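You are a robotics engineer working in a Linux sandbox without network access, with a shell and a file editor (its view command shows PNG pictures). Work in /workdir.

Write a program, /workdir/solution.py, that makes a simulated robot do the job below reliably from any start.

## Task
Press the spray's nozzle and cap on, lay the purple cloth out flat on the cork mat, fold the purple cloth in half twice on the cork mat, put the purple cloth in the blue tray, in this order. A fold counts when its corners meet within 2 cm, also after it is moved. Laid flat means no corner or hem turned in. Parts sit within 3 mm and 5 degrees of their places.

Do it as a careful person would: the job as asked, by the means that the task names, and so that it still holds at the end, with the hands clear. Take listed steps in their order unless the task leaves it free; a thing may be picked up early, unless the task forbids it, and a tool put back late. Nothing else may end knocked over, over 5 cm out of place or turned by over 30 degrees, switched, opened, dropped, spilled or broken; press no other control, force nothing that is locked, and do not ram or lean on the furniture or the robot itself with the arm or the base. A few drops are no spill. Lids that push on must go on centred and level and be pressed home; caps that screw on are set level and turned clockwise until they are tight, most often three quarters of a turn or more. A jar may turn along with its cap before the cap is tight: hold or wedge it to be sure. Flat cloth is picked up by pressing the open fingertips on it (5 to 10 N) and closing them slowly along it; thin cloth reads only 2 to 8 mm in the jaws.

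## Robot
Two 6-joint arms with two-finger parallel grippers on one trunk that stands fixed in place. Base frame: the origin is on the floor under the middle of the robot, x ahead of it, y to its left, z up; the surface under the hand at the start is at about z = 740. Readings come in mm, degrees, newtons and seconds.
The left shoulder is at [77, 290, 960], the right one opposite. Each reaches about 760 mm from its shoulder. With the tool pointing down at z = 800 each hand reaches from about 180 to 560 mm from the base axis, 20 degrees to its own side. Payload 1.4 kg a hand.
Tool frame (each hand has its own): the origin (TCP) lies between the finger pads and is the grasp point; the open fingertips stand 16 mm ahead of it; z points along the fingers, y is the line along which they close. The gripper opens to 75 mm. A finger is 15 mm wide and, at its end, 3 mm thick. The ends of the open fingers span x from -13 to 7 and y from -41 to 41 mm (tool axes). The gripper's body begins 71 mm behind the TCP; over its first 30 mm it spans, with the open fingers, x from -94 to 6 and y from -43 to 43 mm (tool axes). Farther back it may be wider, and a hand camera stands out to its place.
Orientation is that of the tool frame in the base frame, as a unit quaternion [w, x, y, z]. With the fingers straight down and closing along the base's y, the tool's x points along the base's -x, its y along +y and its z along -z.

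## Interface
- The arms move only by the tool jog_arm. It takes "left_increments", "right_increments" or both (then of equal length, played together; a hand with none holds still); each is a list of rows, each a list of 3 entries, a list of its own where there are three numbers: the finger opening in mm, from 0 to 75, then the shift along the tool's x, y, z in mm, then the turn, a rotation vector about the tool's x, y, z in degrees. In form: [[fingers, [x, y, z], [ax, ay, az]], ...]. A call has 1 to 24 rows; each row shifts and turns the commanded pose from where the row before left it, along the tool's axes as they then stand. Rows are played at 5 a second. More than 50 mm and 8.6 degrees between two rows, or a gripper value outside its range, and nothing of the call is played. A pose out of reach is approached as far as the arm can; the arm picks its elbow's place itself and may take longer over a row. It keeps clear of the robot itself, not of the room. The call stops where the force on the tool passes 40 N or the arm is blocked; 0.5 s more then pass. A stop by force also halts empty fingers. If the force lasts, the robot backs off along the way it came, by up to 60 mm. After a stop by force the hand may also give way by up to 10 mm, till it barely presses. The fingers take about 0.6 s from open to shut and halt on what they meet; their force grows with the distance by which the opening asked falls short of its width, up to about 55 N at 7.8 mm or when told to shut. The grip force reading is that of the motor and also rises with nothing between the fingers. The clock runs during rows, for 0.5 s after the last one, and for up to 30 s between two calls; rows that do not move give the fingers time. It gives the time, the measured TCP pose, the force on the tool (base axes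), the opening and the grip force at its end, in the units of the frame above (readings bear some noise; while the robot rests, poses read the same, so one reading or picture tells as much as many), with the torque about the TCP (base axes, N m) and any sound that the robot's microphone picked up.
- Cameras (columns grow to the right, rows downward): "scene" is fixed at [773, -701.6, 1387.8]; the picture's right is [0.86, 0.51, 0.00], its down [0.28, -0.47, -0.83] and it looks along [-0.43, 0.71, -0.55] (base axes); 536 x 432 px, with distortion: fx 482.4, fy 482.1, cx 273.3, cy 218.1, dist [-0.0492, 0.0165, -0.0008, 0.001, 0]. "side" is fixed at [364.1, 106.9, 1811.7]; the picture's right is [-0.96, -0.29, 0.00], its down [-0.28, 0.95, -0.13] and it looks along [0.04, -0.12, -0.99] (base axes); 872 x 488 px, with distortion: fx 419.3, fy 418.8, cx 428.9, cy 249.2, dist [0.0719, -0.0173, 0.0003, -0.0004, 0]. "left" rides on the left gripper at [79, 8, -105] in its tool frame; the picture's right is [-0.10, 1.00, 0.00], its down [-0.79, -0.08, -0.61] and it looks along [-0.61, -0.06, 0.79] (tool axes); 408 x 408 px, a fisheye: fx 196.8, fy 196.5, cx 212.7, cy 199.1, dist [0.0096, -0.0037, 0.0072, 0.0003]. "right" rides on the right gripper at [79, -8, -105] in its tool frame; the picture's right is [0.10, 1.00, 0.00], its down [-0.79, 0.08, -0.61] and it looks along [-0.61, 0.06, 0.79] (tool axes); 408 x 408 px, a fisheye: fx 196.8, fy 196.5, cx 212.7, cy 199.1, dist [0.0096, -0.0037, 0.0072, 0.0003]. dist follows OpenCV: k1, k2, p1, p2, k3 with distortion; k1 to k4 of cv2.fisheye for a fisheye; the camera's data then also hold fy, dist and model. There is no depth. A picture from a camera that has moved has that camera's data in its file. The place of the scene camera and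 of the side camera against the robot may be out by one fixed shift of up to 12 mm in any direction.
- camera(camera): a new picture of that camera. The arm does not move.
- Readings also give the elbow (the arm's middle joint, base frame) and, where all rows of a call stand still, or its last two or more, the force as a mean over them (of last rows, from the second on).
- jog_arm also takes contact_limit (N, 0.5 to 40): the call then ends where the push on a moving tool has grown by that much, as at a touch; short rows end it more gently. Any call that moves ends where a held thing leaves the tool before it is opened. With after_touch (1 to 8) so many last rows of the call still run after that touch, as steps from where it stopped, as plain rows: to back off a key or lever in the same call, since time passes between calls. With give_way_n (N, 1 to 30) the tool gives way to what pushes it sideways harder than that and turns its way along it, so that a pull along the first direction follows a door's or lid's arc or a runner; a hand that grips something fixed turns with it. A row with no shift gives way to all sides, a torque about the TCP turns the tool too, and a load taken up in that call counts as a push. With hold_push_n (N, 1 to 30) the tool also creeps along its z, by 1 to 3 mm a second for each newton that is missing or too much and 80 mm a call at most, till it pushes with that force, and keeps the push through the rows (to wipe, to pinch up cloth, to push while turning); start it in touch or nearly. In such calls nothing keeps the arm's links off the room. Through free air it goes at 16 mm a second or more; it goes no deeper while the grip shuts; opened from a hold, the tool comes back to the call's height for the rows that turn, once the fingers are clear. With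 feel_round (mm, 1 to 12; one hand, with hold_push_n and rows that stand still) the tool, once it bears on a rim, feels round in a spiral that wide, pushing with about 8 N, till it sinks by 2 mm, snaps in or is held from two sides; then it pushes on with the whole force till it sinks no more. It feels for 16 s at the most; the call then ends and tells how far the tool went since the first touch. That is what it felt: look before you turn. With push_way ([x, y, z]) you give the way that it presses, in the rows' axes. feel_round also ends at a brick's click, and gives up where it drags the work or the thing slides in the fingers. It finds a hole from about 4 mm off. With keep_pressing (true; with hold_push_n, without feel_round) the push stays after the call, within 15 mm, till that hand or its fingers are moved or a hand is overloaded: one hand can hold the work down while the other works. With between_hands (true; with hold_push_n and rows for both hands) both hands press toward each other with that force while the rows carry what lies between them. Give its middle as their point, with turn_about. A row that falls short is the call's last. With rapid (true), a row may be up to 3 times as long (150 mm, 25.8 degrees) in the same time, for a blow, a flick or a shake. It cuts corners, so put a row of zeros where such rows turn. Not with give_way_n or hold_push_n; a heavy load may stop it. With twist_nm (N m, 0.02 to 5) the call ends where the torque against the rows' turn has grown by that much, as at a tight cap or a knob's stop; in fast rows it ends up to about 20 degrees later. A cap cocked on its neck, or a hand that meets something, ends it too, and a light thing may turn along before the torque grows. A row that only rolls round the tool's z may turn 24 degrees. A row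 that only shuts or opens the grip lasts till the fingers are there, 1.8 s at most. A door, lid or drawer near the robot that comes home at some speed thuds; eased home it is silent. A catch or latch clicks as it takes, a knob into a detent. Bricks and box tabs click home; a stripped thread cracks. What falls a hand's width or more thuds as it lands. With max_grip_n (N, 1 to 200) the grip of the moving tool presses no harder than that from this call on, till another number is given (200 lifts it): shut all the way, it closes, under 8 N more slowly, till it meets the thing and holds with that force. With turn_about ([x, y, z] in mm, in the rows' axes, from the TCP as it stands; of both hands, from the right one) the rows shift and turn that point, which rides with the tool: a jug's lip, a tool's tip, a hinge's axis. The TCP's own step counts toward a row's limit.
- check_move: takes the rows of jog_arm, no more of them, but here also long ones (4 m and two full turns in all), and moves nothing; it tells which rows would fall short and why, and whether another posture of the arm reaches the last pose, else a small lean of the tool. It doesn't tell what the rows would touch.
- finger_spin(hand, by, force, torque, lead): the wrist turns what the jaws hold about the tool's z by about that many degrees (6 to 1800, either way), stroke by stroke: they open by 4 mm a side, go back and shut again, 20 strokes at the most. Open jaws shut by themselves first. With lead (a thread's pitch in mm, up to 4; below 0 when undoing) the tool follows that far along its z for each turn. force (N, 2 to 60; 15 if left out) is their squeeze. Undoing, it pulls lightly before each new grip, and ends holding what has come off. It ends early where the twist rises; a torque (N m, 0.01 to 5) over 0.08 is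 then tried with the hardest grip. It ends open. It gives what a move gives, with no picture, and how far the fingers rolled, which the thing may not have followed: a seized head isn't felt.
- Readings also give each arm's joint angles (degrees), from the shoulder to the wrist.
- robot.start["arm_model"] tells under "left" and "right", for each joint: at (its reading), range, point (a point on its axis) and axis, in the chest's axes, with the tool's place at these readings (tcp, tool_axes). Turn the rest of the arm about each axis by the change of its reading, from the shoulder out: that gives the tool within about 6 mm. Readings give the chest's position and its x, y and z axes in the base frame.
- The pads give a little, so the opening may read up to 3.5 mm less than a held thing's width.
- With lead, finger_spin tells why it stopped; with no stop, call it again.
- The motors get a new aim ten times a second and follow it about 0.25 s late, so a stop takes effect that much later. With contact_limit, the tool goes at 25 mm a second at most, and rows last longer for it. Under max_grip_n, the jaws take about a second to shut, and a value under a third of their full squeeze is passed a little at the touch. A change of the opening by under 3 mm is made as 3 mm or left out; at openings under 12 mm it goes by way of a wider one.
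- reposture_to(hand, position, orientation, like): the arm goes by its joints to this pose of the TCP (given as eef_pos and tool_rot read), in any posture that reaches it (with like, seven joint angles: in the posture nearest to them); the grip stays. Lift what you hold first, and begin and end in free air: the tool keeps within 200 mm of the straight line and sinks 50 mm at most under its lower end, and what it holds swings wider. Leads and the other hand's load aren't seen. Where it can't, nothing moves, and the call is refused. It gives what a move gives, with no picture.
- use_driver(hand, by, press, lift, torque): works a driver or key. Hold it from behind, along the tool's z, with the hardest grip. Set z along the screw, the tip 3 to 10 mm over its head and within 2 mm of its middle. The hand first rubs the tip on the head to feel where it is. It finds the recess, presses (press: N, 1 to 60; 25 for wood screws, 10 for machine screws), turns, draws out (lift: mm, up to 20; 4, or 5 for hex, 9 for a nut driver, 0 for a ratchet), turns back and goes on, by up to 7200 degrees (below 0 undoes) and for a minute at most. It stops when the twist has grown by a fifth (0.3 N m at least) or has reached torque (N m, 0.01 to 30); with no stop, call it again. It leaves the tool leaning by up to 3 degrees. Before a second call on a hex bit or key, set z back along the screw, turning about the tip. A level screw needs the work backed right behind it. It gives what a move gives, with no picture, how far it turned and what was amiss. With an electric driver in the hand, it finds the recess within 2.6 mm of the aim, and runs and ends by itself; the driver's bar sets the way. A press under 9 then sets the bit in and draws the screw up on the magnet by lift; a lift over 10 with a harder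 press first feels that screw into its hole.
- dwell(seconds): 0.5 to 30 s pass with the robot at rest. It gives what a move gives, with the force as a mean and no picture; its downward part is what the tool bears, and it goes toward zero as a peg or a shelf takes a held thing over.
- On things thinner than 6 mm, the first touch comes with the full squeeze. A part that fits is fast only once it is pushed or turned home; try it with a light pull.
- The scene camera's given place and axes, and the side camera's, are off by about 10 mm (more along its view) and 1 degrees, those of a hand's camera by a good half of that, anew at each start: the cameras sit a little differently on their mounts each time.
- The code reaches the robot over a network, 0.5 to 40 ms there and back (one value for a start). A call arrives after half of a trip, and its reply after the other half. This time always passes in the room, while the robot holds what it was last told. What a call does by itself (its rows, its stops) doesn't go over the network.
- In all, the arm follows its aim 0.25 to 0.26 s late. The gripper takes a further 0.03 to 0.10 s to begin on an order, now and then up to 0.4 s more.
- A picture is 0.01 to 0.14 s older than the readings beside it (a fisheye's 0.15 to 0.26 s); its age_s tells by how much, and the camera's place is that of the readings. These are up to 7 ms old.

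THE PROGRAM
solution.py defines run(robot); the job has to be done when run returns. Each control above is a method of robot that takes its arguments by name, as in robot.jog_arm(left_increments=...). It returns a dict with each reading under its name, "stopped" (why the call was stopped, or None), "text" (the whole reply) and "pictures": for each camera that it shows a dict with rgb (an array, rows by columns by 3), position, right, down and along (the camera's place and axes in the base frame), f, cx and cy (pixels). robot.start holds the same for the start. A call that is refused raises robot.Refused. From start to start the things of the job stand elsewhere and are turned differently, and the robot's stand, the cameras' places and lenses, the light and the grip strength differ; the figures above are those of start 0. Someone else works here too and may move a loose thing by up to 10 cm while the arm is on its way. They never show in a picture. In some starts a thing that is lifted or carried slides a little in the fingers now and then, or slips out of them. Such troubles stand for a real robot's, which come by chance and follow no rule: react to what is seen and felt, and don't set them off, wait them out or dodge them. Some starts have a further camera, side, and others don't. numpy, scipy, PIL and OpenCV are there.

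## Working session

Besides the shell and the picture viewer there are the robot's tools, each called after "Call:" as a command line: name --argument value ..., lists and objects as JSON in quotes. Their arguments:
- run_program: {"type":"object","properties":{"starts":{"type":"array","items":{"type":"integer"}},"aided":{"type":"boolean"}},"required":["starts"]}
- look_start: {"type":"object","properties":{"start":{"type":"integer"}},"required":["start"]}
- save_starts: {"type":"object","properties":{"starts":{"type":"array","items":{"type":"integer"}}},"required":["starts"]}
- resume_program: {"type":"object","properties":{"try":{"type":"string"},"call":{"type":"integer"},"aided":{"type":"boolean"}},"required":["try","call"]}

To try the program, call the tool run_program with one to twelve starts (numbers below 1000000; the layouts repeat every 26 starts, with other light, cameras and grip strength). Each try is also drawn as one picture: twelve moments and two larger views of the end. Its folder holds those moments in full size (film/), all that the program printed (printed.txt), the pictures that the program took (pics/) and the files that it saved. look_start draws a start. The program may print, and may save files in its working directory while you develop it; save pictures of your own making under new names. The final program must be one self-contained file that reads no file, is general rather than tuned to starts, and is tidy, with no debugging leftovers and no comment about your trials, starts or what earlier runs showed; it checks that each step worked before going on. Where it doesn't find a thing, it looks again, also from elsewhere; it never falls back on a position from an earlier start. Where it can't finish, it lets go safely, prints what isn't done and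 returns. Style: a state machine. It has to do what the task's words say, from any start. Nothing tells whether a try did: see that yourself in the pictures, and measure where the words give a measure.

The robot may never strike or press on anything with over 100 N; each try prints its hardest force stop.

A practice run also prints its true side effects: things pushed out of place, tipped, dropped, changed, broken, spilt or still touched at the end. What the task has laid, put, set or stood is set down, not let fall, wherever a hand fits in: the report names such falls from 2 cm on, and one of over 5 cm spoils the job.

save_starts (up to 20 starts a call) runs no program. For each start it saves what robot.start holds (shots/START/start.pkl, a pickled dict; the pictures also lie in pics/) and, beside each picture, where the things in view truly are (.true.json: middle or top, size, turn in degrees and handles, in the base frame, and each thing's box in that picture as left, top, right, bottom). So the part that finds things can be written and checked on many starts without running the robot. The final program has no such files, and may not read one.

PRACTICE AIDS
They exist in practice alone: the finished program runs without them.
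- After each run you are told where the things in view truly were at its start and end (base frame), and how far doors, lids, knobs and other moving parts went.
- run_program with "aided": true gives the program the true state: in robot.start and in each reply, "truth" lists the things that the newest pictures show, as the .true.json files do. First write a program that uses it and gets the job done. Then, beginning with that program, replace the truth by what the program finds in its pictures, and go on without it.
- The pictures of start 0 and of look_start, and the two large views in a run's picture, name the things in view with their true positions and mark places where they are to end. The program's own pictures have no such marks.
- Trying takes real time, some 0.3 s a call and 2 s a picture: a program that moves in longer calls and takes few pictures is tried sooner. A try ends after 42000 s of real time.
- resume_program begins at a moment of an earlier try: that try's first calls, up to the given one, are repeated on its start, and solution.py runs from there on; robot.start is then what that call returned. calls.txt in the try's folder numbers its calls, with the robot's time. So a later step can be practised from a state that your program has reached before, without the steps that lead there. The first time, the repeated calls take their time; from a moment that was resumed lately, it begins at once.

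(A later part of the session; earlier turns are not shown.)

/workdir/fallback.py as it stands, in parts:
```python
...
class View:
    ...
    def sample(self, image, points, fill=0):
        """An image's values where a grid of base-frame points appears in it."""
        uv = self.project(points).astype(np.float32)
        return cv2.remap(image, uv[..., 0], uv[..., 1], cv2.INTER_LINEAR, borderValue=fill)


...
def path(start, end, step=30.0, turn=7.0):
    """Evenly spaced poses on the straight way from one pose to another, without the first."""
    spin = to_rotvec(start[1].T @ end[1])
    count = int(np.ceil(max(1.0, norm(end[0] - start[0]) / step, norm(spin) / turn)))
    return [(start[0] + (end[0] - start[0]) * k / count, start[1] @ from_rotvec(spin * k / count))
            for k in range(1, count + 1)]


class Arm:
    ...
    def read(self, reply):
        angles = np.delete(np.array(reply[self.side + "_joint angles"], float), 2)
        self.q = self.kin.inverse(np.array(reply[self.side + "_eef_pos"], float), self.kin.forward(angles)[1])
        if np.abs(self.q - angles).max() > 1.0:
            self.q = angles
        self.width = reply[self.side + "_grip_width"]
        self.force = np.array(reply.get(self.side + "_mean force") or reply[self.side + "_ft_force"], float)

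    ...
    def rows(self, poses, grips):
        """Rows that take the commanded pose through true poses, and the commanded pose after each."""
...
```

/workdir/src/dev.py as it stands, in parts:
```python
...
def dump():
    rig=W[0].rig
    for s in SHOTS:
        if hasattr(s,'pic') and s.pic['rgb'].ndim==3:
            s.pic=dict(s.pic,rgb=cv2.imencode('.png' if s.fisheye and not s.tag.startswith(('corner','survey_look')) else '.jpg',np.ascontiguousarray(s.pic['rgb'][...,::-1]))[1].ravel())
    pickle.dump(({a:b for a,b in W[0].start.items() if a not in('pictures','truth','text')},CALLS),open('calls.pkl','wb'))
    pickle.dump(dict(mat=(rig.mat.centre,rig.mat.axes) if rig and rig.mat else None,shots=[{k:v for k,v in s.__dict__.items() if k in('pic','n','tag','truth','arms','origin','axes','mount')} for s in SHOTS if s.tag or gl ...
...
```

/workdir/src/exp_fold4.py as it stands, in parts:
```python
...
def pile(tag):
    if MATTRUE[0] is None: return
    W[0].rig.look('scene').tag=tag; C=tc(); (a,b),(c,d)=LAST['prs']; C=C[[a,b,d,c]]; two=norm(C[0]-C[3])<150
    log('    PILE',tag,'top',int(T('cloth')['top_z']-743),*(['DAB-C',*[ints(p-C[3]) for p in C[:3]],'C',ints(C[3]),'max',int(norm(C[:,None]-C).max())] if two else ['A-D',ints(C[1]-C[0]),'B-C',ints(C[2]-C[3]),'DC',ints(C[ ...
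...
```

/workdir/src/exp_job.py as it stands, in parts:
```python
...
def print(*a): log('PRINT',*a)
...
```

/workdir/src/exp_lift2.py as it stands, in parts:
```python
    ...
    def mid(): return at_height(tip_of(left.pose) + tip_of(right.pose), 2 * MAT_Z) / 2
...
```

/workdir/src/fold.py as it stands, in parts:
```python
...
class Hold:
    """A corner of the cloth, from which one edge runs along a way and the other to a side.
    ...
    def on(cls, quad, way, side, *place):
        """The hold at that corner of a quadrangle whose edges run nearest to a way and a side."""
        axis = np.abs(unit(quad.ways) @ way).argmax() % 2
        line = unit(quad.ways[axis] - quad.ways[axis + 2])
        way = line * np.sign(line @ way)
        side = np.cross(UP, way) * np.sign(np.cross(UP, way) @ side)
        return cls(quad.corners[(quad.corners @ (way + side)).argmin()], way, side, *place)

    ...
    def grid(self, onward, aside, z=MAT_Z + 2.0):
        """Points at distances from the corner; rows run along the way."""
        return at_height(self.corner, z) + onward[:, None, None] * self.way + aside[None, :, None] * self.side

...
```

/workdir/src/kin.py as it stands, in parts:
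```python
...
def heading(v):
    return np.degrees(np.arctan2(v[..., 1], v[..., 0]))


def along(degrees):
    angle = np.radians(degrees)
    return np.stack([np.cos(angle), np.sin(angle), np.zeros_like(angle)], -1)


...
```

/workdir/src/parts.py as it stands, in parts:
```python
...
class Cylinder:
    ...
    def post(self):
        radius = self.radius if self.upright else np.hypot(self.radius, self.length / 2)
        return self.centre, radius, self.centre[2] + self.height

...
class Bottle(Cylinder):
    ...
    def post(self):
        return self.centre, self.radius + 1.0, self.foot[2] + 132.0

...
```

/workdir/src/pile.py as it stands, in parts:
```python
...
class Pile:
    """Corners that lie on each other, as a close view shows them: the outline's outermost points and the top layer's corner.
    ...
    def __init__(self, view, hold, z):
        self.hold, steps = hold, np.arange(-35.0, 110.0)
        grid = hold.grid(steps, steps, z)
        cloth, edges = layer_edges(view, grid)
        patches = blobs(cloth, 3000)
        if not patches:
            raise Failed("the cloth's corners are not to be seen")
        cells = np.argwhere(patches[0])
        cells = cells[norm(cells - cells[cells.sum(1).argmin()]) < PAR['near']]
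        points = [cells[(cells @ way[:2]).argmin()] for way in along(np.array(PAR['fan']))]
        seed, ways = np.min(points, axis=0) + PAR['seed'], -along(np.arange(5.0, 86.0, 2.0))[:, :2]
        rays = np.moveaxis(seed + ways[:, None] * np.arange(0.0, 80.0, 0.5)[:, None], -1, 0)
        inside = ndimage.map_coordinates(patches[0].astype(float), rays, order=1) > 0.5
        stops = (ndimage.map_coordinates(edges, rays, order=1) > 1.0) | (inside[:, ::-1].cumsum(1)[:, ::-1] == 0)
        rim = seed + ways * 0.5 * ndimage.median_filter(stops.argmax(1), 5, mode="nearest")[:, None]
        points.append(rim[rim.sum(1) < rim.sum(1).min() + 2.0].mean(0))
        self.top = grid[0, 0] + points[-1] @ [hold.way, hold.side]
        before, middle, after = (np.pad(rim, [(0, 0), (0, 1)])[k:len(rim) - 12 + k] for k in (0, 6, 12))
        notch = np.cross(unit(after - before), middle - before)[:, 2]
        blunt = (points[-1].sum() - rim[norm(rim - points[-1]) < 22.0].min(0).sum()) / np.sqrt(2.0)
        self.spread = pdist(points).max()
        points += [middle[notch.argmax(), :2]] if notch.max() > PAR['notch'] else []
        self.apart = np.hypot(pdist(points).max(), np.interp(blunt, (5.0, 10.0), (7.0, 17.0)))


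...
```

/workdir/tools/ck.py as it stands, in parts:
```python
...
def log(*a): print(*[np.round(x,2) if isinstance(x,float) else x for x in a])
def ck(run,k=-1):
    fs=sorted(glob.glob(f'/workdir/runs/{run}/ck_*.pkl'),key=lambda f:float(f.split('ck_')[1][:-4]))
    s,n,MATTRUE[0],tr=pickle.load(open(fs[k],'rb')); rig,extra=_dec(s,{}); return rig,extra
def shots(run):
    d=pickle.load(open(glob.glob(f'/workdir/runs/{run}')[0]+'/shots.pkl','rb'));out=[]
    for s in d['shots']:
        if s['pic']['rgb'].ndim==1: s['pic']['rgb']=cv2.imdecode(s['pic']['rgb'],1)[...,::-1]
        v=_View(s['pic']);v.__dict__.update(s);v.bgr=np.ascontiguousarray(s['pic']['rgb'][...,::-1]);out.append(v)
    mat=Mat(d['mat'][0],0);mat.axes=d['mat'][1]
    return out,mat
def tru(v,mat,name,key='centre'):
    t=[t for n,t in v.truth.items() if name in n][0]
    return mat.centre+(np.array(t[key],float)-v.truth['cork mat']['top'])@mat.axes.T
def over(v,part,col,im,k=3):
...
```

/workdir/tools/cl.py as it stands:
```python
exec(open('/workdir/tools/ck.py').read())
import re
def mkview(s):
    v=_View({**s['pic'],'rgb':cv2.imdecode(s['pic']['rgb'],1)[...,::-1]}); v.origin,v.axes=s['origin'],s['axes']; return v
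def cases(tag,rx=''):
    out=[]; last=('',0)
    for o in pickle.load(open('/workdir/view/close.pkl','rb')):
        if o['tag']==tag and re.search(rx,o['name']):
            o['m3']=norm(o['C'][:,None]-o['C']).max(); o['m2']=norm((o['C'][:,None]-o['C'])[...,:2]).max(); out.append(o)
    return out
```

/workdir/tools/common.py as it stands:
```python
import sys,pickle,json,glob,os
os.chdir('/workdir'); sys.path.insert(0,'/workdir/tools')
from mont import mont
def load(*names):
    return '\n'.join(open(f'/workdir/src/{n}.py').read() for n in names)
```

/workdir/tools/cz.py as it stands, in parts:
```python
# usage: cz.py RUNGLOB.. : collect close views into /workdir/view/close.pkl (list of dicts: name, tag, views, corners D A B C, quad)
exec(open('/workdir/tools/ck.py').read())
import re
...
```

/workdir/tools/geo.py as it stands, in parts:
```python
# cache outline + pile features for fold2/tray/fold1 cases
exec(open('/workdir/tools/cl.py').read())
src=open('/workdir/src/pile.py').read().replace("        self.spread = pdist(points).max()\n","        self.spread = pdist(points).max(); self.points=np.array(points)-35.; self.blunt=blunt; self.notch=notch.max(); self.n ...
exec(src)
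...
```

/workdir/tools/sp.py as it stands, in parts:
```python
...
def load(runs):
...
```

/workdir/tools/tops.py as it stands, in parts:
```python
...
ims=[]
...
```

```bash
cd /workdir; cat > /tmp/s5.py <<'E'
import re,glob,collections,pickle,numpy as np
T=collections.defaultdict(list); cpu=collections.defaultdict(float); rows=collections.defaultdict(float); nc=collections.defaultdict(int)
for d in glob.glob('/workdir/runs/14[01]_*'):
    S=[(int(m[1]),m[2],float(m[3])) for l in open(d+'/dev.txt') for m in [re.match(r'\[(\d+)\] STATE (\w+) (\S+)',l)] if m]
    st,calls=pickle.load(open(d+'/calls.pkl','rb'))
    for a,b in zip(S,S[1:]):
        T[a[1]].append(b[2]-a[2])
        for c in calls:
            if a[0]<c[0]<=b[0]:
                rows[a[1]]+=.2*len(c[2].get('left_increments') or c[2].get('right_increments') or []); nc[a[1]]+=1
tot=sum(map(sum,T.values()))
for k,v in sorted(T.items(),key=lambda x:-sum(x[1])): n=len(v); print(k.ljust(16),n,'%.1f'%np.mean(v),'%.1f%%'%(100*sum(v)/tot),'rows %.1f calls %.1f other %.1f'%(rows[k]/n,nc[k]/n,np.mean(v)-rows[k]/n-.5*nc[k]/n))
E
python3 /tmp/s5.py; cat src/plan.py
```

```text
spread_cloth     367 49.9 47.3% rows 29.8 calls 24.2 other 7.9
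fold_first       81 36.9 7.7% rows 23.5 calls 18.5 other 4.2
look_at_cloth    489 4.9 6.1% rows 3.0 calls 3.2 other 0.3
open_strip       32 51.4 4.2% rows 34.3 calls 22.2 other 6.0
calibrate        24 56.2 3.5% rows 37.3 calls 30.4 other 3.6
check_first      118 11.2 3.4% rows 7.6 calls 5.3 other 1.0
open_square      38 30.7 3.0% rows 20.7 calls 10.8 other 4.6
take_end         84 13.7 3.0% rows 8.6 calls 8.3 other 0.9
push_part        27 40.6 2.8% rows 21.5 calls 34.6 other 1.8
inspect_part     77 13.6 2.7% rows 7.4 calls 5.6 other 3.4
fetch_cloth      31 31.8 2.6% rows 19.0 calls 10.4 other 7.7
turn_part        24 38.1 2.4% rows 21.0 calls 28.6 other 2.8
take_part        37 24.0 2.3% rows 12.1 calls 19.1 other 2.3
recover          108 5.8 1.6% rows 4.0 calls 2.2 other 0.7
fold_second      42 13.8 1.5% rows 10.6 calls 5.0 other 0.7
find_parts       55 10.2 1.5% rows 6.7 calls 6.0 other 0.5
stow_cloth       18 30.2 1.4% rows 20.9 calls 13.4 other 2.6
check_second     59 9.1 1.4% rows 5.7 calls 4.9 other 0.9
press_corners    12 18.4 0.6% rows 13.6 calls 8.0 other 0.7
check_part       22 8.8 0.5% rows 6.3 calls 4.0 other 0.5
check_tray       12 12.0 0.4% rows 7.8 calls 6.0 other 1.2
locate_tray      22 3.3 0.2% rows 2.0 calls 2.0 other 0.3


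# ---------------------------------------------------------------- choosing postures

PAD = vec(2.0, 0.0, 16.0)
HAND_BALLS = np.array([[-14, 20, -25, 14], [-40, 22, -55, 20], [-76, 34, -90, 22], [-20, 34, -90, 22],
                       [-26, 72, -118, 18], [-66, 58, -118, 18]], float)
HAND_BALLS = np.vstack([HAND_BALLS, HAND_BALLS * [1, -1, 1, 1],
                        [[-44, 0, -150, 48], [-52, 0, -200, 64], [40, 0, -135, 14], [80, 0, -104, 22], [84, 0, -150, 15]]])
BALL_RADII = np.concatenate([HAND_BALLS[:, 3], [40.0, 36.0, 36.0, 36.0, 50.0, 62.0]])
ARM_RADII = BALL_RADII + np.concatenate([np.zeros(len(HAND_BALLS)), [34.0, 22.0, 8.0, 0.0, 0.0, 0.0]])
FINGER_BALLS = np.array([[-2, 0, 14], [-2, 30, 6], [-2, -30, 6], [-10, 30, -25], [-10, -30, -25]], float)
CHEST_X, CHEST_TOP = 165.0, 960.0
# Room round the mat that is not the job's (low and high corner): wall, parts board, repair stand, leaflet.
KEEP_OUT = np.array([[[-900, 510, 0], [900, 900, 2000]], [[-85, -500, 0], [135, -328, 757]],
                     [[-85, -900, 0], [135, -500, 782]], [[162, -900, 0], [360, -353, 1005]]], float)
YAWS, TILTS = (grid.ravel() for grid in np.meshgrid(np.arange(-180.0, 180.0, 7.5), np.arange(-20.0, 76.0, 5.0)))
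POSTURES = tool_axes(YAWS, TILTS)
EASINGS = np.array([from_rotvec([x, y, 0.0]) @ rot(2, z) for x in range(-70, 71, 10) for y in range(-70, 71, 10)
                    for z in (-90, -65, -45, -30, -15, 0, 15, 30, 45, 65, 90) if np.hypot(x, y) < 75.0])


def angle_between(a, b):
    return np.degrees(np.arccos(np.clip(((a * b).sum((-1, -2)) - 1.0) / 2.0, -1.0, 1.0)))


def halfway(a, b):
    """The postures midway between others."""
    left, _, right = np.linalg.svd(a + b)
    return left @ right


def lowest_tip(axes):
    """How far the fingertips reach below the TCP."""
    return -axes[..., 2, 2] * 16.0 + np.maximum(-axes[..., 2, 0] * 7.0, axes[..., 2, 0] * 13.0)


def tip_pose(tip, axes, pad=PAD):
    """The pose that puts a spot of the pads over a point and the fingertips' lowest corner at its height."""
    point = tip - axes @ pad
    point[..., 2] = tip[..., 2] + lowest_tip(axes)
    return point, axes


def tip_of(pose):
    return at_height(pose[0] + pose[1] @ PAD, pose[0][2] - lowest_tip(pose[1]))


def balls(arm, point, axes):
    """Centres of balls that cover the hand and the forearm."""
    _, elbow, wrist, hand = arm.kin.chain(arm.kin.inverse(point, axes))[:4]
    links = [elbow + (wrist - elbow) * share for share in (0.0, 0.25, 0.5, 0.75, 1.0)] + [(wrist + hand) / 2]
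    return np.concatenate([point[..., None, :] + HAND_BALLS[:, :3] @ np.swapaxes(axes, -1, -2), np.stack(links, -2)], -2)


def gap(first, second):
    """The least distance between two sets of balls."""
    squares = (first ** 2).sum(-1)[..., None] + (second ** 2).sum(-1)[..., None, :] - 2.0 * first @ np.swapaxes(second, -1, -2)
    return (np.sqrt(np.abs(squares)) - ARM_RADII[:, None] - ARM_RADII).min((-1, -2))


def from_posts(points, posts):
    """The distance of points from the nearest of some upright posts."""
    room = np.full(points.shape[:-1], np.inf)
    for place, radius, top in posts.values():
        beside = np.maximum(norm(points[..., :2] - place[:2]) - radius, 0.0)
        room = np.minimum(room, np.hypot(beside, np.maximum(points[..., 2] - top, 0.0)))
    return room


def finger_room(posts, point, axes):
    """The least distance of the open fingers, and of what they may hold, from posts."""
    return from_posts(point[..., None, :] + FINGER_BALLS @ np.swapaxes(axes, -1, -2), posts).min(-1) - 18.0


def headroom(centres, rig, posts=None):
    """The least distance of balls from the bench, the chest, the room kept out of, the tray's rim and upright posts."""
    x, y, z = np.moveaxis(centres, -1, 0)
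    chest = np.hypot(np.maximum(x - CHEST_X, 0.0), np.maximum(z - CHEST_TOP, 0.0))
    room = np.minimum(z - TABLE_Z, chest)
    local = np.concatenate([rig.mat.local(centres), z[..., None]], -1)
    for low, high in KEEP_OUT:
        room = np.minimum(room, norm(np.maximum(np.maximum(low - local, local - high), 0.0)))
    if rig.tray is not None:
        room = np.minimum(room, np.hypot(np.maximum(rig.tray.beside(centres) - 3.0, 0.0), np.maximum(z - Tray.RIM, 0.0)))
    return (np.minimum(room, from_posts(centres, rig.posts if posts is None else posts)) - BALL_RADII).min(-1)


def strain(arm, point, axes, lifts=(0.0,), spare=3.0, posts=None):
    """A cost for what poses lack of reach and room, also when lifted; 1000 or more if they cannot be taken."""
    cost = 0.0
    for lift in lifts:
        margin = arm.margin(point + UP * lift, axes)
        room = headroom(balls(arm, point + UP * lift, axes), arm.rig, posts)
        cost = cost + 1000.0 * (margin < spare) + 4.0 * np.maximum(8.0 - margin, 0.0)
        cost = cost + 1000.0 * (room < 2.0) + 2.0 * np.maximum(12.0 - room, 0.0)
    return cost


def best_postures(tips, options, costs, lifts=(0.0,)):
    """The cheapest of each arm's options for its fingertips' spot that keep the arms apart, and the cost of them all."""
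    arms = list(tips)
    costs = [costs[arm] + strain(arm, *tip_pose(tips[arm], options[arm]), lifts) for arm in arms]
    order = [np.argsort(cost)[:150] for cost in costs]
    if len(arms) == 1:
        return {arms[0]: options[arms[0]][order[0][0]]}, costs[0].min()
    apart = np.inf
    for lift in {0.0, 1.7 * lifts[-1]}:
        first, second = (balls(arm, *tip_pose(tips[arm] + UP * lift, options[arm][best])) for arm, best in zip(arms, order))
        apart = np.minimum(apart, gap(first[:, None], second[None]))
    total = costs[0][order[0]][:, None] + costs[1][order[1]] + 1000.0 * (apart < 30.0) + 4.0 * np.maximum(60.0 - apart, 0.0)
    picks = np.unravel_index(total.argmin(), total.shape)
    return {arm: options[arm][best[pick]] for arm, best, pick in zip(arms, order, picks)}, total.min()


def home(arm):
    """A pose at the arm's own side, clear of the work."""
    return vec(300.0, arm.rig.mat.centre[1] + 395.0 if arm is arm.rig.left else -290.0, 1030.0), tool_axes(0.0, 5.0)


def lifted(arm, angles):
    """The joint angles with the hand raised straight up, over the bottle's height if it reaches that far."""
    point, axes = arm.model.tool(angles)
    heights = [z for z in np.arange(935.0, point[2], -15.0) if arm.margin(at_height(point, z), axes) > 0.0]
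    return arm.model.joints(at_height(point, heights[0]), axes) if heights else angles


def joint_ways(ends, step=35.0):
    """Poses for each arm between two sets of joint angles, in equal numbers of rows, kept from dipping to the bench."""
    for count in range(1, 200):
        ways = {arm: arm.model.tool(a + (b - a) * np.linspace(0, 1, count + 1)[:, None]) for arm, (a, b) in ends.items()}
        if all(norm(np.diff(points, axis=0)).max() < step and angle_between(axes[1:], axes[:-1]).max() < 7.5
               for points, axes in ways.values()):
            break
    for points, _ in ways.values():
        points[:, 2] = np.maximum(points[:, 2], min(points[0, 2], points[-1, 2], MAT_Z + 110.0))
    return ways


def glide(rig, goals, grips=None):
    """Move hands through free air by their joints, by the shortest route that keeps them clear."""
    now = {arm: arm.kin.inverse(*arm.aim) for arm in rig.arms}
    end = {arm: arm.model.joints(*goals[arm]) if arm in goals else now[arm] for arm in rig.arms}
    rest = {arm: arm.model.joints(*home(arm)) for arm in rig.arms}
    stops = {arm: [(now[arm], now[arm]), (end[arm], end[arm]), (now[arm], end[arm]), (rest[arm], rest[arm]), (rest[arm], end[arm]),
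                   (now[arm], rest[arm]), (lifted(arm, now[arm]), lifted(arm, end[arm]))][:7 if arm in goals else 1] for arm in rig.arms}
    routes = [[now, end]] + [[now, *({rig.left: a, rig.right: b} for a, b in zip(left, right)), end]
                             for left in stops[rig.left] for right in stops[rig.right]]
    best = None
    for route in sorted(routes, key=lambda r: sum(max(np.abs(a[arm] - b[arm]).max() for arm in a) for a, b in zip(r, r[1:]))):
        legs = [joint_ways({arm: (a[arm], b[arm]) for arm in a}) for a, b in zip(route, route[1:])
                if any(a[arm] is not b[arm] for arm in a)]
        if not legs:
            return None
        ways = {arm: [np.concatenate([leg[arm][k][leg is not legs[0]:] for leg in legs]) for k in (0, 1)] for arm in rig.arms}
        covers = [balls(arm, *ways[arm]) for arm in rig.arms]
        rooms = [gap(*covers) - 35.0] + [finger_room(rig.posts, *ways[arm]) for arm in goals]
        rooms += [headroom(cover, rig) for arm, cover in zip(rig.arms, covers) if arm in goals]
        lack = max(min(15.0, room[0], room[-1]) - 1.0 - room.min() for room in rooms)
        if best is None or lack < best[0]:
            best = lack, ways
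        if lack <= 0.0:
            break
    if best[0] > 15.0:
        raise Failed("there is no clear way for the arms")
    return rig.play({arm: list(zip(*best[1][arm]))[1:] for arm in goals}, grips)


def plan_carry(starts, ways, wishes, step=22.0):
    """Poses that lead fingertips along ways together, each hand as near as it can be to the axes wished for, and their cost."""
    last, poses, worst = starts, {arm: [] for arm in ways}, 0.0
    for k in range(len(next(iter(ways.values())))):
        tips = {arm: way[k] for arm, way in ways.items()}
        options = {arm: EASINGS @ wishes[arm][k] for arm in ways}
        costs = {arm: angle_between(EASINGS, np.eye(3)) + angle_between(options[arm], last[arm][1]) ** 2 / 60.0 for arm in ways}
        postures, cost = best_postures(tips, options, costs)
        goals, worst = {arm: tip_pose(tips[arm], postures[arm]) for arm in ways}, max(worst, cost)
        count = max(len(path(last[arm], goals[arm], step)) for arm in ways)
        for arm in ways:
            start, spin = tip_of(last[arm]), to_rotvec(last[arm][1].T @ postures[arm])
            poses[arm] += [tip_pose(start + (tips[arm] - start) * share, last[arm][1] @ from_rotvec(spin * share))
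                           for share in np.arange(1, count + 1) / count]
        last = goals
    return poses, worst
```

```bash
cd /workdir; cat > /tmp/s6.py <<'E'
import sys; sys.path.insert(0,'/workdir/tools')
from sp import *
import collections,cv2
R=collections.defaultdict(list); ims=collections.defaultdict(list)
for seq in load(['141','140']):
    if not seq: continue
    L=open('/workdir/runs/'+seq[0]['name']+'/dev.txt').read().split('\n')
    for p,s in zip(seq,seq[1:]):
        a=s.get('after')
        if not a or s['kind']!='spread_cloth' or s['before']['area']>.8: continue
        m=[re.search(r'choose(R?) (\S+) (.*)',l) for l in L if l.startswith('[%d]'%s['n']) and 'choose' in l]
        if not m: continue
        (i,di),(j,dj)=eval(m[0][3]); lim=32 if m[0][1] else 70
        cls='same' if i==j else 'miss' if max(di,dj)>lim else 'diag' if (i-j)%2==0 else 'adj'
        ctx='drape' if p['kind'] in('open_square','fetch_cloth') else 'fail' if p['fail'] else 'tri' if p.get('w',0)>312 else 'strip' if p['kind']=='open_strip' else 'low' if s['before']['area']<.6 else 'mid'
        R[ctx,s.get('how'),cls].append(int(100*a['area']))
        ims[ctx].append((s['name'],s['before']['n'],cls,int(100*a['area']),p['kind']))
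for k in sorted(R,key=str): print(k,len(R[k]),sorted(R[k]))
pickle.dump(dict(ims),open('/tmp/ims.pkl','wb'))
E
python3 /tmp/s6.py; cat tools/tops.py; sed -n 1,22p src/exp_base.py | cut -c1-260; grep -n "def mark" -A8 src/exp_*.py | cut -c1-240
```

```text
('drape', 'E', 'adj') 17 [19, 31, 33, 41, 42, 42, 42, 45, 46, 46, 55, 62, 73, 86, 88, 94, 97]
('drape', 'E', 'diag') 12 [31, 38, 43, 44, 46, 46, 49, 49, 54, 55, 96, 97]
('drape', 'E', 'miss') 34 [28, 28, 31, 34, 34, 36, 37, 38, 38, 39, 39, 40, 42, 44, 44, 44, 48, 48, 49, 53, 56, 61, 64, 65, 67, 69, 70, 70, 72, 76, 76, 81, 84, 85]
('drape', 'P', 'diag') 1 [43]
('drape', 'P', 'miss') 1 [34]
('drape', 'P', 'same') 1 [22]
('drape', None, 'miss') 1 [24]
('fail', 'E', 'adj') 2 [81, 96]
('fail', 'P', 'adj') 12 [36, 43, 48, 53, 54, 63, 65, 72, 75, 87, 89, 90]
('fail', 'P', 'diag') 6 [19, 36, 42, 47, 49, 70]
('fail', 'P', 'miss') 2 [54, 56]
('fail', None, 'miss') 1 [21]
('low', 'E', 'adj') 13 [56, 56, 59, 87, 91, 95, 95, 96, 96, 96, 98, 98, 98]
('low', 'E', 'diag') 3 [44, 45, 57]
('low', 'E', 'miss') 17 [37, 38, 40, 48, 49, 49, 50, 52, 59, 64, 69, 74, 74, 80, 82, 89, 98]
('low', 'P', 'adj') 22 [23, 30, 34, 34, 35, 39, 47, 49, 51, 56, 62, 62, 67, 71, 73, 78, 80, 80, 81, 85, 87, 97]
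('low', 'P', 'diag') 13 [28, 28, 33, 33, 42, 43, 46, 48, 49, 49, 66, 77, 83]
('low', 'P', 'miss') 4 [24, 36, 44, 60]
('low', 'P', 'same') 1 [22]
('mid', 'E', 'adj') 25 [30, 41, 85, 90, 91, 92, 92, 93, 93, 94, 95, 96, 96, 96, 96, 96, 97, 97, 97, 97, 98, 99, 99, 99, 100]
('mid', 'E', 'miss') 6 [55, 82, 82, 83, 85, 96]
('mid', 'P', 'adj') 11 [74, 74, 77, 80, 81, 82, 93, 94, 96, 97, 99]
('strip', 'E', 'adj') 6 [44, 91, 93, 94, 96, 98]
('strip', 'E', 'diag') 1 [60]
('strip', 'E', 'miss') 6 [50, 56, 74, 74, 77, 86]
('strip', 'P', 'adj') 1 [87]
('tri', 'E', 'adj') 9 [39, 88, 88, 91, 95, 95, 96, 97, 97]
('tri', 'E', 'miss') 3 [45, 69, 76]
('tri', 'P', 'adj') 8 [46, 68, 69, 71, 76, 81, 88, 97]
('tri', 'P', 'diag') 1 [61]
# usage: tops.py RUN:from:to ...
import sys,glob,cv2,numpy as np
ims=[]
for a in sys.argv[1:]:
    r,i,j=a.split(':')
    for f in sorted(glob.glob(f'/workdir/runs/{r}/top_*.png'))[int(i):int(j)]:
        im=cv2.resize(cv2.imread(f),(300,275),interpolation=cv2.INTER_AREA); cv2.putText(im,r.split('start')[1]+':'+f[-8:-4],(4,14),0,.5,(0,255,0),1); ims.append(im)
ims+=[0*ims[0]]*(-len(ims)%6)
cv2.imwrite('/workdir/view/a.png',np.vstack([np.hstack(ims[k:k+6]) for k in range(0,len(ims),6)]))
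import random
def tc(): return np.array([world(c) for c in T('cloth')['own_corners']])
def yt(A): return int(heading(-A[:,0])),int(round(np.degrees(np.arcsin(-A[2,0]))))
def spy(tag):
    if MATTRUE[0] is None or not globals().get('SPY'): return
    W[0].rig.look('scene').tag=tag; log('   spy',tag,[(int(norm(tc()-tip_of(a.pose)).argmin()),ints(min(tc()-tip_of(a.pose),key=norm)),a.width) for a in W[0].rig.arms],ints(tc()))
LAST={}
import random
def LEAN():
    LAST['lean']=random.choice(globals().get('LEANS',[0.,25.])); return LAST['lean']
def before():
    if MATTRUE[0] is not None: LAST['before']=tc()
def px(plan,p): return tuple(np.int32(np.array(plan.xy.shape[:2])-1-(np.asarray(p)[:2]-plan.low))[::-1].tolist())
def save_top():
    im=LAST['im']; plan=LAST['plan']; c=LAST['c']
    u,v=px(plan,c); u=int(np.clip(u,240,im.shape[1]-240)); v=int(np.clip(v,220,im.shape[0]-220))
    out=im[v-220:v+220,u-240:u+240].copy()
    cv2.putText(out,LAST['text'],(5,432),0,.7,(0,255,255),2); cv2.imwrite(LAST['file'],out)
def mark(tips,unlike,holds=None):
    for p in tips.values(): cv2.circle(LAST['im'],px(LAST['plan'],p),9,(0,255,0),2)
    LAST['text']+=f' u{unlike:.0f}'+' R'*bool(holds); save_top()
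    if MATTRUE[0] is not None: log('   choose'+'R'*bool(holds),round(unlike),[(int(norm(tc()-p).argmin()),int(norm(tc()-p).min())) for p in tips.values()])
src/exp_base.py:19:def mark(tips,unlike,holds=None):
src/exp_base.py-20-    for p in tips.values(): cv2.circle(LAST['im'],px(LAST['plan'],p),9,(0,255,0),2)
src/exp_base.py-21-    LAST['text']+=f' u{unlike:.0f}'+' R'*bool(holds); save_top()
src/exp_base.py-22-    if MATTRUE[0] is not None: log('   choose'+'R'*bool(holds),round(unlike),[(int(norm(tc()-p).argmin()),int(norm(tc()-p).min())) for p in tips.values()])
src/exp_base.py-23-def show(o,q,tag):
src/exp_base.py-24-    plan=o.plan; view=o.views[0]
src/exp_base.py-25-    im=np.clip(plan.of(view,view.image,745)[::-1,::-1,::-1]*190,0,255).astype(np.uint8).copy()
src/exp_base.py-26-    for p in o.points[::4]: cv2.circle(im,px(plan,p),0,(0,255,255),-1)
src/exp_base.py-27-    for k in o.corners: cv2.putText(im,str(int(k.angle)),px(plan,k.point-k.inward*16),0,.55,(255,255,255),1)
```

```bash
cd /workdir; cat > /tmp/s7.py <<'E'
import pickle,cv2,numpy as np,sys
ims=[]
for name,n,cls,a,k in pickle.load(open('/tmp/ims.pkl','rb'))[sys.argv[1]]:
    if len(sys.argv)>2 and k!=sys.argv[2]: continue
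    im=cv2.imread(f'/workdir/runs/{name}/top_{n:04d}.png')
    if im is None: continue
    im=cv2.resize(im,(300,275),interpolation=cv2.INTER_AREA); cv2.putText(im,f'{name[9:]}:{n} {cls} >{a}',(4,14),0,.5,(0,255,0),1); ims.append(im)
ims=ims[:30]; ims+=[0*ims[0]]*(-len(ims)%6)
cv2.imwrite('/workdir/view/a.png',np.vstack([np.hstack(ims[k:k+6]) for k in range(0,len(ims),6)]))
E
python3 /tmp/s7.py drape open_square
```

```text
(no output)
```

View /workdir/view/a.png

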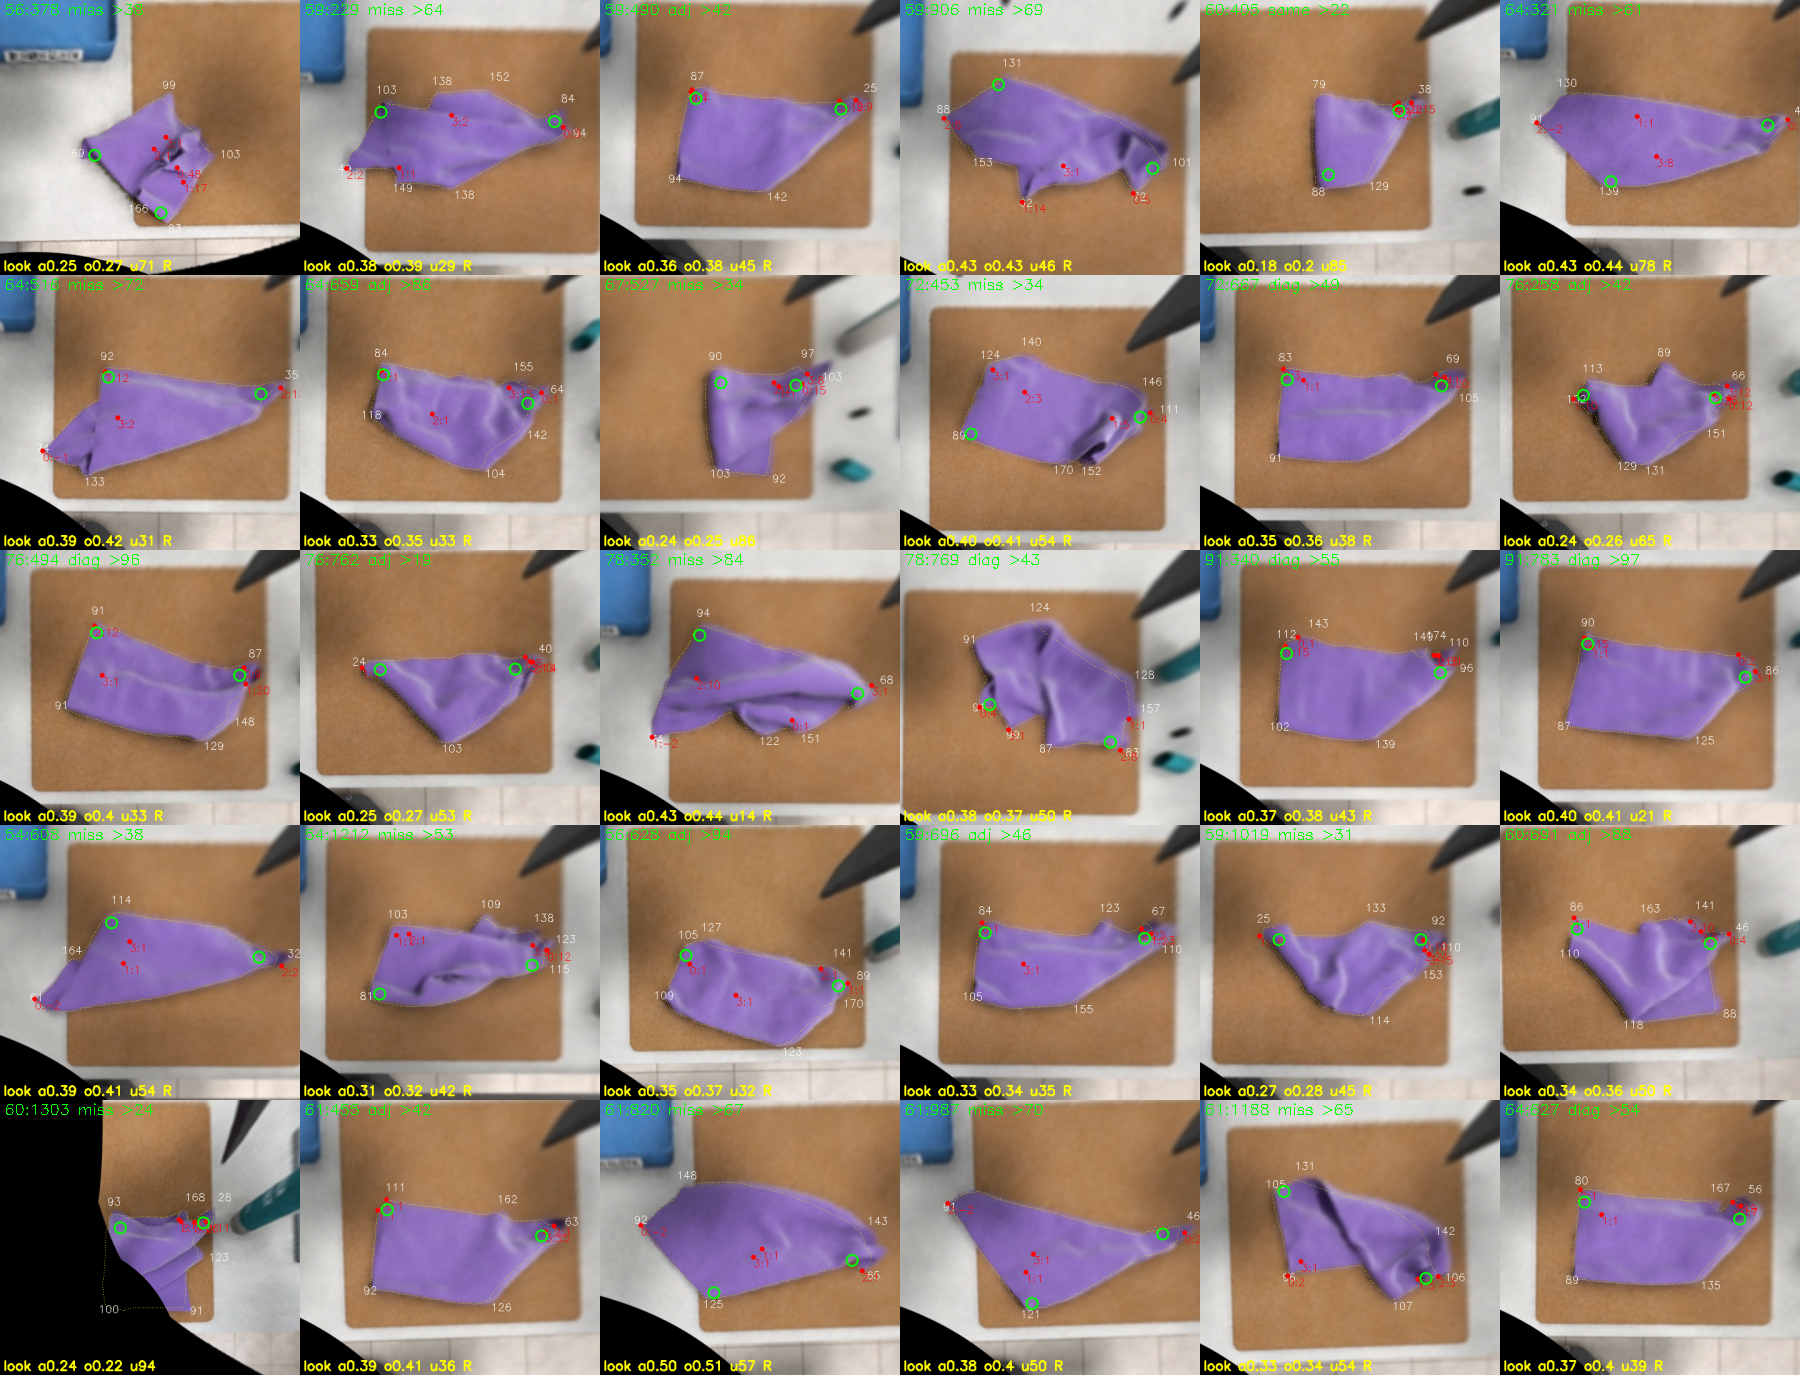

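```bash
cd /workdir; cat > tools/f5.py <<'E'
import re,glob,sys,numpy as np
R=[]
for r in sys.argv[1:]:
  for d in sorted(glob.glob(f'/workdir/runs/{r}_*')):
    lean=None;new=False
    for l in open(d+'/dev.txt'):
        if 'STATE fold_second' in l: lean=None; new=True
        m=re.search(r'   lean (\S+)',l)
        if m: lean=float(m[1])
        m=re.search(r'     down r w\S+ \((\S+), (\S+), (\S+)\)',l)
        if m and new: post=tuple(map(int,m.groups()))
        m=re.search(r'MISS1 \S+ (.*)',l)
        if m: m1=[eval(x) for x in eval(m[1])]
        m=re.search(r'MISS2 fold2 max (\d+) first (.*) second (.*)',l)
        if m and new:
            new=False
            f=[np.array(eval(x)) for x in eval(m[2])]; s=[np.array(eval(x)) for x in eval(m[3])]
            D=-s[0]; A=D-f[0]; B=-f[1]; mid=(D+A-B)/2
            R.append((int(r),post[2],int(m[1]),*mid[:2],*(D-A)[:2],*B[:2],D[2],A[2],*m1[0][:2],*m1[1][:2],int(d.split('start')[1])%26))
R=np.array(R)
print('run lean max midx midy DAx DAy Bx By Dz Az m1L m1R layout')
for r in sorted(R.tolist()): print(*['%4d'%x for x in r])
for r in set(R[:,0]):
  for k in (R[:,1]<22,R[:,1]>=22):
    X=R[k&(R[:,0]==r)&(R[:,2]<45)]
    if len(X): print(r,len(X),np.round(X.mean(0)[1:11],1),np.round(X.std(0)[3:11],1))
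E
python3 tools/f5.py 139 140 141
cat > /tmp/s8.py <<'E'
exec(open('/workdir/tools/ck.py').read())
for nm in '140/54:1105 140/72:1186 140/76:1187 141/54:274 141/54:334 141/54:553 141/72:142 141/72:872 141/78:481 140/54:896 140/54:950 140/54:980 141/56:203 141/67:650 141/59:373 141/63:1035 140/59:1270 141/67:346 141/72:902 141/54:302'.split():
    r,n=nm.split(':'); d=pickle.load(open('/workdir/runs/'+r.replace('/','_start')+'/shots.pkl','rb'))
    s=[s for s in d['shots'] if s['n']==int(n)][0]; t=[t for k,t in s['truth'].items() if 'cloth' in k][0]; top=np.array(s['truth']['cork mat']['top'])
    C=np.array(t['own_corners'])-top; C=C[np.argsort(heading(C))]
    print(nm,int(r.split('/')[1])%26,top[:2].round(),C[:,:2].round().tolist())
E
tools/py /tmp/s8.py
```

```text
run lean max midx midy DAx DAy Bx By Dz Az m1L m1R layout
 139    0   14   -6   -1   -3    6   -6   -5   10   10   -6    6    6    5    1
 139   10   27   -1    0   17   17  -15    9   -5    8   20    5   17   -8    1
 139   15   16    8    0    3   15    2    4    8    3   10    2    1   -4   10
 139   25   25    3   12   -2    8    1   -1   19    0   11    6   -3    1   13
 139   25   35  -13   16   -7   26   -9   -2   -4    2   -9   -6   13    0    5
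 139   30   50   12   29    5   32   -5    7   -1    8    3   -7   17   -9   21
 139   40   15    5   11   -3    3   -7   -1    7    0    5    3   11    4    6
 139   40   16    1    5    3   12    3    6    7   11   -1    4    1   -1   23
 139   40   18    0   -3    9   -4   12    9   15    0    6   12  -10   -5   18
 139   40   18    4    7    3   14    2   -1    9    4    7    6   -1   -1   18
 139   40   22   -5   -4   14   13   -3    3   18    7    8   10    4    1   18
 139   40   22    0   16   19   -2   -9   -5    0    0   -4    9   10    4    6
 139   40   23   -9  -14   -1   -6    5   -2   14    9    3   16   -2    6   17
 139   40   23    3   11    0    5    1    0   19    6    5    5    4    3   23
 139   40   25    5   14    9    8    5    2   11    8   10   11   -7   -1   17
 139   40   26    8   10   17    7  -12    1   -5   -3   13    7    8   -5    3
 139   40   34   -4  -13   -4   31   -1    8   28   20    5    3   10   -5    3
 139   41   20   -2   -1    8   18    1   13   13    8    3    1    7   -4   23
 140    0   26  -11  -16   -8   10   -5    5    7    8  -26    9   15  -13    8
 140    0  256   -6  112   14  256   17   17   -7    4  -19   15   -6   -9    8
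 140   10   25   -3  -13   11   12    0    7   12    0    1   -2   13   -8    4
 140   10   37   -2   12  -16   22   -9  -10   26    6    1    6   11   10   12
 140   10  142  -32   73   36 -114   -4   -7    7    0  -13   13    3    8   12
 140   15   22   12   -4   -1    4  -15    5    5    3   -8    2   17   -5   20
 140   30   30   11   13  -10   11   19    9    7    9   -6    4  -20  -11   24
 140   35   34   15   12    1   28   -4   -5    3   -1    2   10    4    3   22
 140   40   16   -3   -4   -8   -6   -2   -1   12    2    0   15    0   -1    9
 140   40   16    4    6    2    8    0   -4   14    8    5   -1   -1    4    9
 140   40   17   -2    2    5   16    2    2    7    2    7    4   -6   -2    9
 140   40   20    7    0   -1    5   -7   12   18   18   -2    5    8  -12   24
 140   40   23    2   -3   -9   11   -5   10   22    8    0    5    6  -11   14
 140   40   25   -7    3  -16    7    4   -3   21    9   -7    9    4    4   14
 140   40   26   -7   -9   -3    9    8   18    3    3    0    5    1   -9    7
 140   40   26    4   16   -2   16   -3    2   10   21   -7    5   13   -2    2
 140   40   32   -1   10   -8   16   -9    1   25    9    8    5   17   -6    9
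 140   40   33   17  -20    6   15  -14   -2   16    5    2    2   17    6    9
 140   40   45   12    1  -24   10   42   18   19    8  -13   24  -23   -3    7
 140   40  211    4  104    5  208   11    5   -1    9  -29    9   -2    3    2
 141   -5   48  -28   -5  -34   34    0    6    5   14   -6   -9    9   -3    0
 141    5   14    4    7    1    0   -3   -5   13    2    0    8   36    3   20
 141    5   21  -13    2    5   -6   -3    1    5   12    0    5    5   -2    0
 141    5   27   -6  -15   -7    7  -13   17   19    7   -5    2   17  -18   12
 141    5   48  -20  -16   32   20    4    7    0   -4   23    7    1   -2   12
 141   10   18   -4  -11    0    8   -1    3   13    0   16   10    2   -2    4
 141   10   26    2  -18    4   13   -1   -3    7    6    0   -2    2    4    4
 141   10   50  -25  -11   30   12    6   12    5    9   19    2    6   -8   12
 141   15   10   -2   -2    2    8   -8    2   -3   -2    5    5    5   -1   24
 141   15   25   -3  -16   -2   16   -4    1   15    0    7   -3    8    2    8
 141   20   18    3   -8    4    4    6    7   16   13    2   -2   -6   -5   12
 141   20   40   -2  -10    7   39    5   10    5   12   -3   -2    0   -5   15
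 141   25   16    5   -4    7    3    3    2   13   11    1   -4    3   -2   13
 141   25   21  -10   -3   11   15    1    6    9    8    9    7    7  -10   13
 141   30   22    3   10  -18    2   -8   -1   17    6  -13    5    9    2   24
 141   30   27   -4   19   -1    6    6    6   12    5   -3   -3    2    0   13
 141   30   29    0  -22    5   -5   10    8    3    0   -2    7   -2   -2    7
 141   40   17    8    4    0    7   -9   -5    6    3    2   -3   13   -2    2
 141   40   19   15    4   -1   10    1    2    7   -7    4    5   -3    0   20
 141   40   22    8    0    0    4   15  -13   14   13   -2    8  -15    8    7
 141   40   28   -2   -5   -8   24   27    5   21   13   -6   12   -7   -2   24
 141   40  222   -6  106   -5  222    5    6    1    1  -27    5   -3   -7    7
139.0 3 [ 8.3 19.   0.3 -0.7  5.7 12.7 -6.3  2.7  4.3  7. ] [6.2 0.6 8.4 4.8 6.9 5.8 6.6 2.9]
139.0 14 [37.9 23.  -0.2  4.8  4.6  9.5 -0.8  2.1 10.8  5.1] [ 5.8 10.   7.9 10.3  6.4  4.9  9.   5.8]
140.0 4 [ 8.8 27.5 -1.4 -5.6 -3.5 12.  -7.2  1.8 12.5  4.2] [ 8.5 11.1  9.9  6.5  5.5  6.8  8.2  3. ]
140.0 12 [38.8 24.8  3.3  2.1 -3.6 11.3 -0.9  3.2 13.2  7.8] [ 7.9 10.1  6.4  7.8  8.2  7.   7.1  6.2]
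141.0 9 [11.7 22.1 -2.3 -8.   1.6  9.9 -2.4  3.7 10.   5.6] [ 5.   8.3  4.  12.   5.5  6.4  6.6  5.5]
141.0 9 [33.3 22.3  2.6  0.1 -0.6  7.3  5.1  1.1 11.3  5.8] [ 7.2 10.9  8.   7.9 10.6  6.3  5.4  6.2]
140/54:1105 2 [388. -20.] [[-37.0, -116.0], [234.0, -119.0], [233.0, 166.0], [-43.0, 179.0]]
140/72:1186 20 [438.  30.] [[-92.0, -144.0], [184.0, -122.0], [173.0, 167.0], [-107.0, 150.0]]
140/76:1187 24 [488. -20.] [[-167.0, -101.0], [129.0, -86.0], [118.0, 199.0], [-155.0, 162.0]]
141/54:274 2 [388. -20.] [[-70.0, -118.0], [217.0, -133.0], [225.0, 154.0], [-58.0, 171.0]]
141/54:334 2 [388. -20.] [[-76.0, -128.0], [210.0, -128.0], [210.0, 157.0], [-75.0, 160.0]]
141/54:553 2 [388. -20.] [[-76.0, -113.0], [208.0, -153.0], [230.0, 140.0], [-56.0, 152.0]]
141/72:142 20 [438.  30.] [[-109.0, -149.0], [184.0, -161.0], [178.0, 131.0], [-106.0, 132.0]]
141/72:872 20 [438.  30.] [[-97.0, -126.0], [191.0, -135.0], [172.0, 144.0], [-96.0, 163.0]]
141/78:481 0 [438. -20.] [[-99.0, -107.0], [184.0, -123.0], [193.0, 165.0], [-88.0, 181.0]]
140/54:896 2 [388. -20.] [[-70.0, -122.0], [210.0, -122.0], [191.0, 155.0], [-90.0, 153.0]]
140/54:950 2 [388. -20.] [[-65.0, -120.0], [219.0, -116.0], [191.0, 156.0], [-84.0, 157.0]]
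140/54:980 2 [388. -20.] [[-103.0, -132.0], [184.0, -126.0], [171.0, 152.0], [-113.0, 145.0]]
141/56:203 4 [538. -70.] [[-183.0, -103.0], [102.0, -121.0], [124.0, 161.0], [-160.0, 178.0]]
141/67:650 15 [438. -70.] [[-109.0, -118.0], [157.0, -98.0], [184.0, 158.0], [-105.0, 174.0]]
141/59:373 7 [438. -20.] [[-134.0, -98.0], [154.0, -120.0], [176.0, 160.0], [-110.0, 193.0]]
141/63:1035 11 [488. -20.] [[-184.0, -114.0], [109.0, -118.0], [116.0, 172.0], [-172.0, 168.0]]
140/59:1270 7 [438. -20.] [[-114.0, -121.0], [177.0, -102.0], [159.0, 185.0], [-123.0, 163.0]]
141/67:346 15 [438. -70.] [[-108.0, -108.0], [167.0, -95.0], [171.0, 185.0], [-120.0, 177.0]]
141/72:902 20 [438.  30.] [[-113.0, -148.0], [180.0, -151.0], [175.0, 138.0], [-113.0, 141.0]]
141/54:302 2 [388. -20.] [[-107.0, -130.0], [185.0, -129.0], [185.0, 159.0], [-109.0, 163.0]]
```

```bash
cd /workdir; cat > tools/p2.py <<'E'
exec(open('/workdir/tools/cl.py').read())
src=open('/workdir/src/pile.py').read().replace("        self.spread = pdist(points).max()\n","        self.spread = pdist(points).max(); self.points=np.array(points); self.blunt=blunt; self.notch=notch.max(); self.rim=rim; self.edges=edges; self.grid=grid\n")
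exec(src)
class Q: pass
K={o['name']:o for t in('fold2','tray') for o in cases(t)}
ims=[]
for nm in sys.argv[1:]:
    o=K[nm]
    if 'mount' in o and len(o['mount'])==4 and np.ndim(o['mount'][0])==1: h=Hold(*o['mount'][:3],0.); v=mkview(o['views'][0])
    else: q=Q(); q.corners=o['quad']; q.ways=np.roll(q.corners,-1,0)-q.corners; h=Hold.on(q,along(90.),along(180.),0.); v=mkview(o['views'][1])
    p=Pile(v,h,750.); g=p.grid[20:110,20:110]
    s=np.log(v.sample(v.image.sum(-1),g)+.05); m=np.median(s[40:,40:]); im=np.clip(128+(s-m)*450,0,255).astype(np.uint8)
    im=cv2.cvtColor(cv2.resize(im,None,fx=3,fy=3,interpolation=cv2.INTER_CUBIC),cv2.COLOR_GRAY2BGR)
    P=lambda c:tuple(np.int32((np.array(c[:2])[::-1]-19.5)*3).tolist())
    for r in p.rim: cv2.circle(im,P(r),1,(0,255,255),-1)
    for r in p.points: cv2.circle(im,P(r),3,(0,255,0),1)
    for c,n in zip(o['C'],'DABC'):
        u=np.array([h.way,h.side])@(c-p.grid[0,0]); cv2.circle(im,P(u),2,(0,0,255),-1); cv2.putText(im,n+str(int(c[2]-743)),P(u),0,.4,(0,0,255),1)
    cv2.putText(im,f"{nm} {o['m3']:.0f} s{p.spread:.0f} a{p.apart:.0f} b{p.blunt:.0f} n{p.notch:.1f}",(3,262),0,.42,(255,255,0),1); ims.append(im)
ims+=[0*ims[0]]*(-len(ims)%6)
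cv2.imwrite('/workdir/view/a.png',np.vstack([np.hstack(ims[k:k+6]) for k in range(0,len(ims),6)]))
E
tools/py tools/p2.py 141/76:744 141/72:648 141/64:498 139/18:705 139/23:646 139/1:304 141/59:889 140/61:1171 141/54:898 139/18:335 141/72:436 139/13:513 140/61:803 141/56:356 140/72:868 140/76:689 139/17:871 140/76:911 139/23:956 139/3:788 139/1:587 141/64:844 141/91:938 141/78:752
```

```text
(no output)
```

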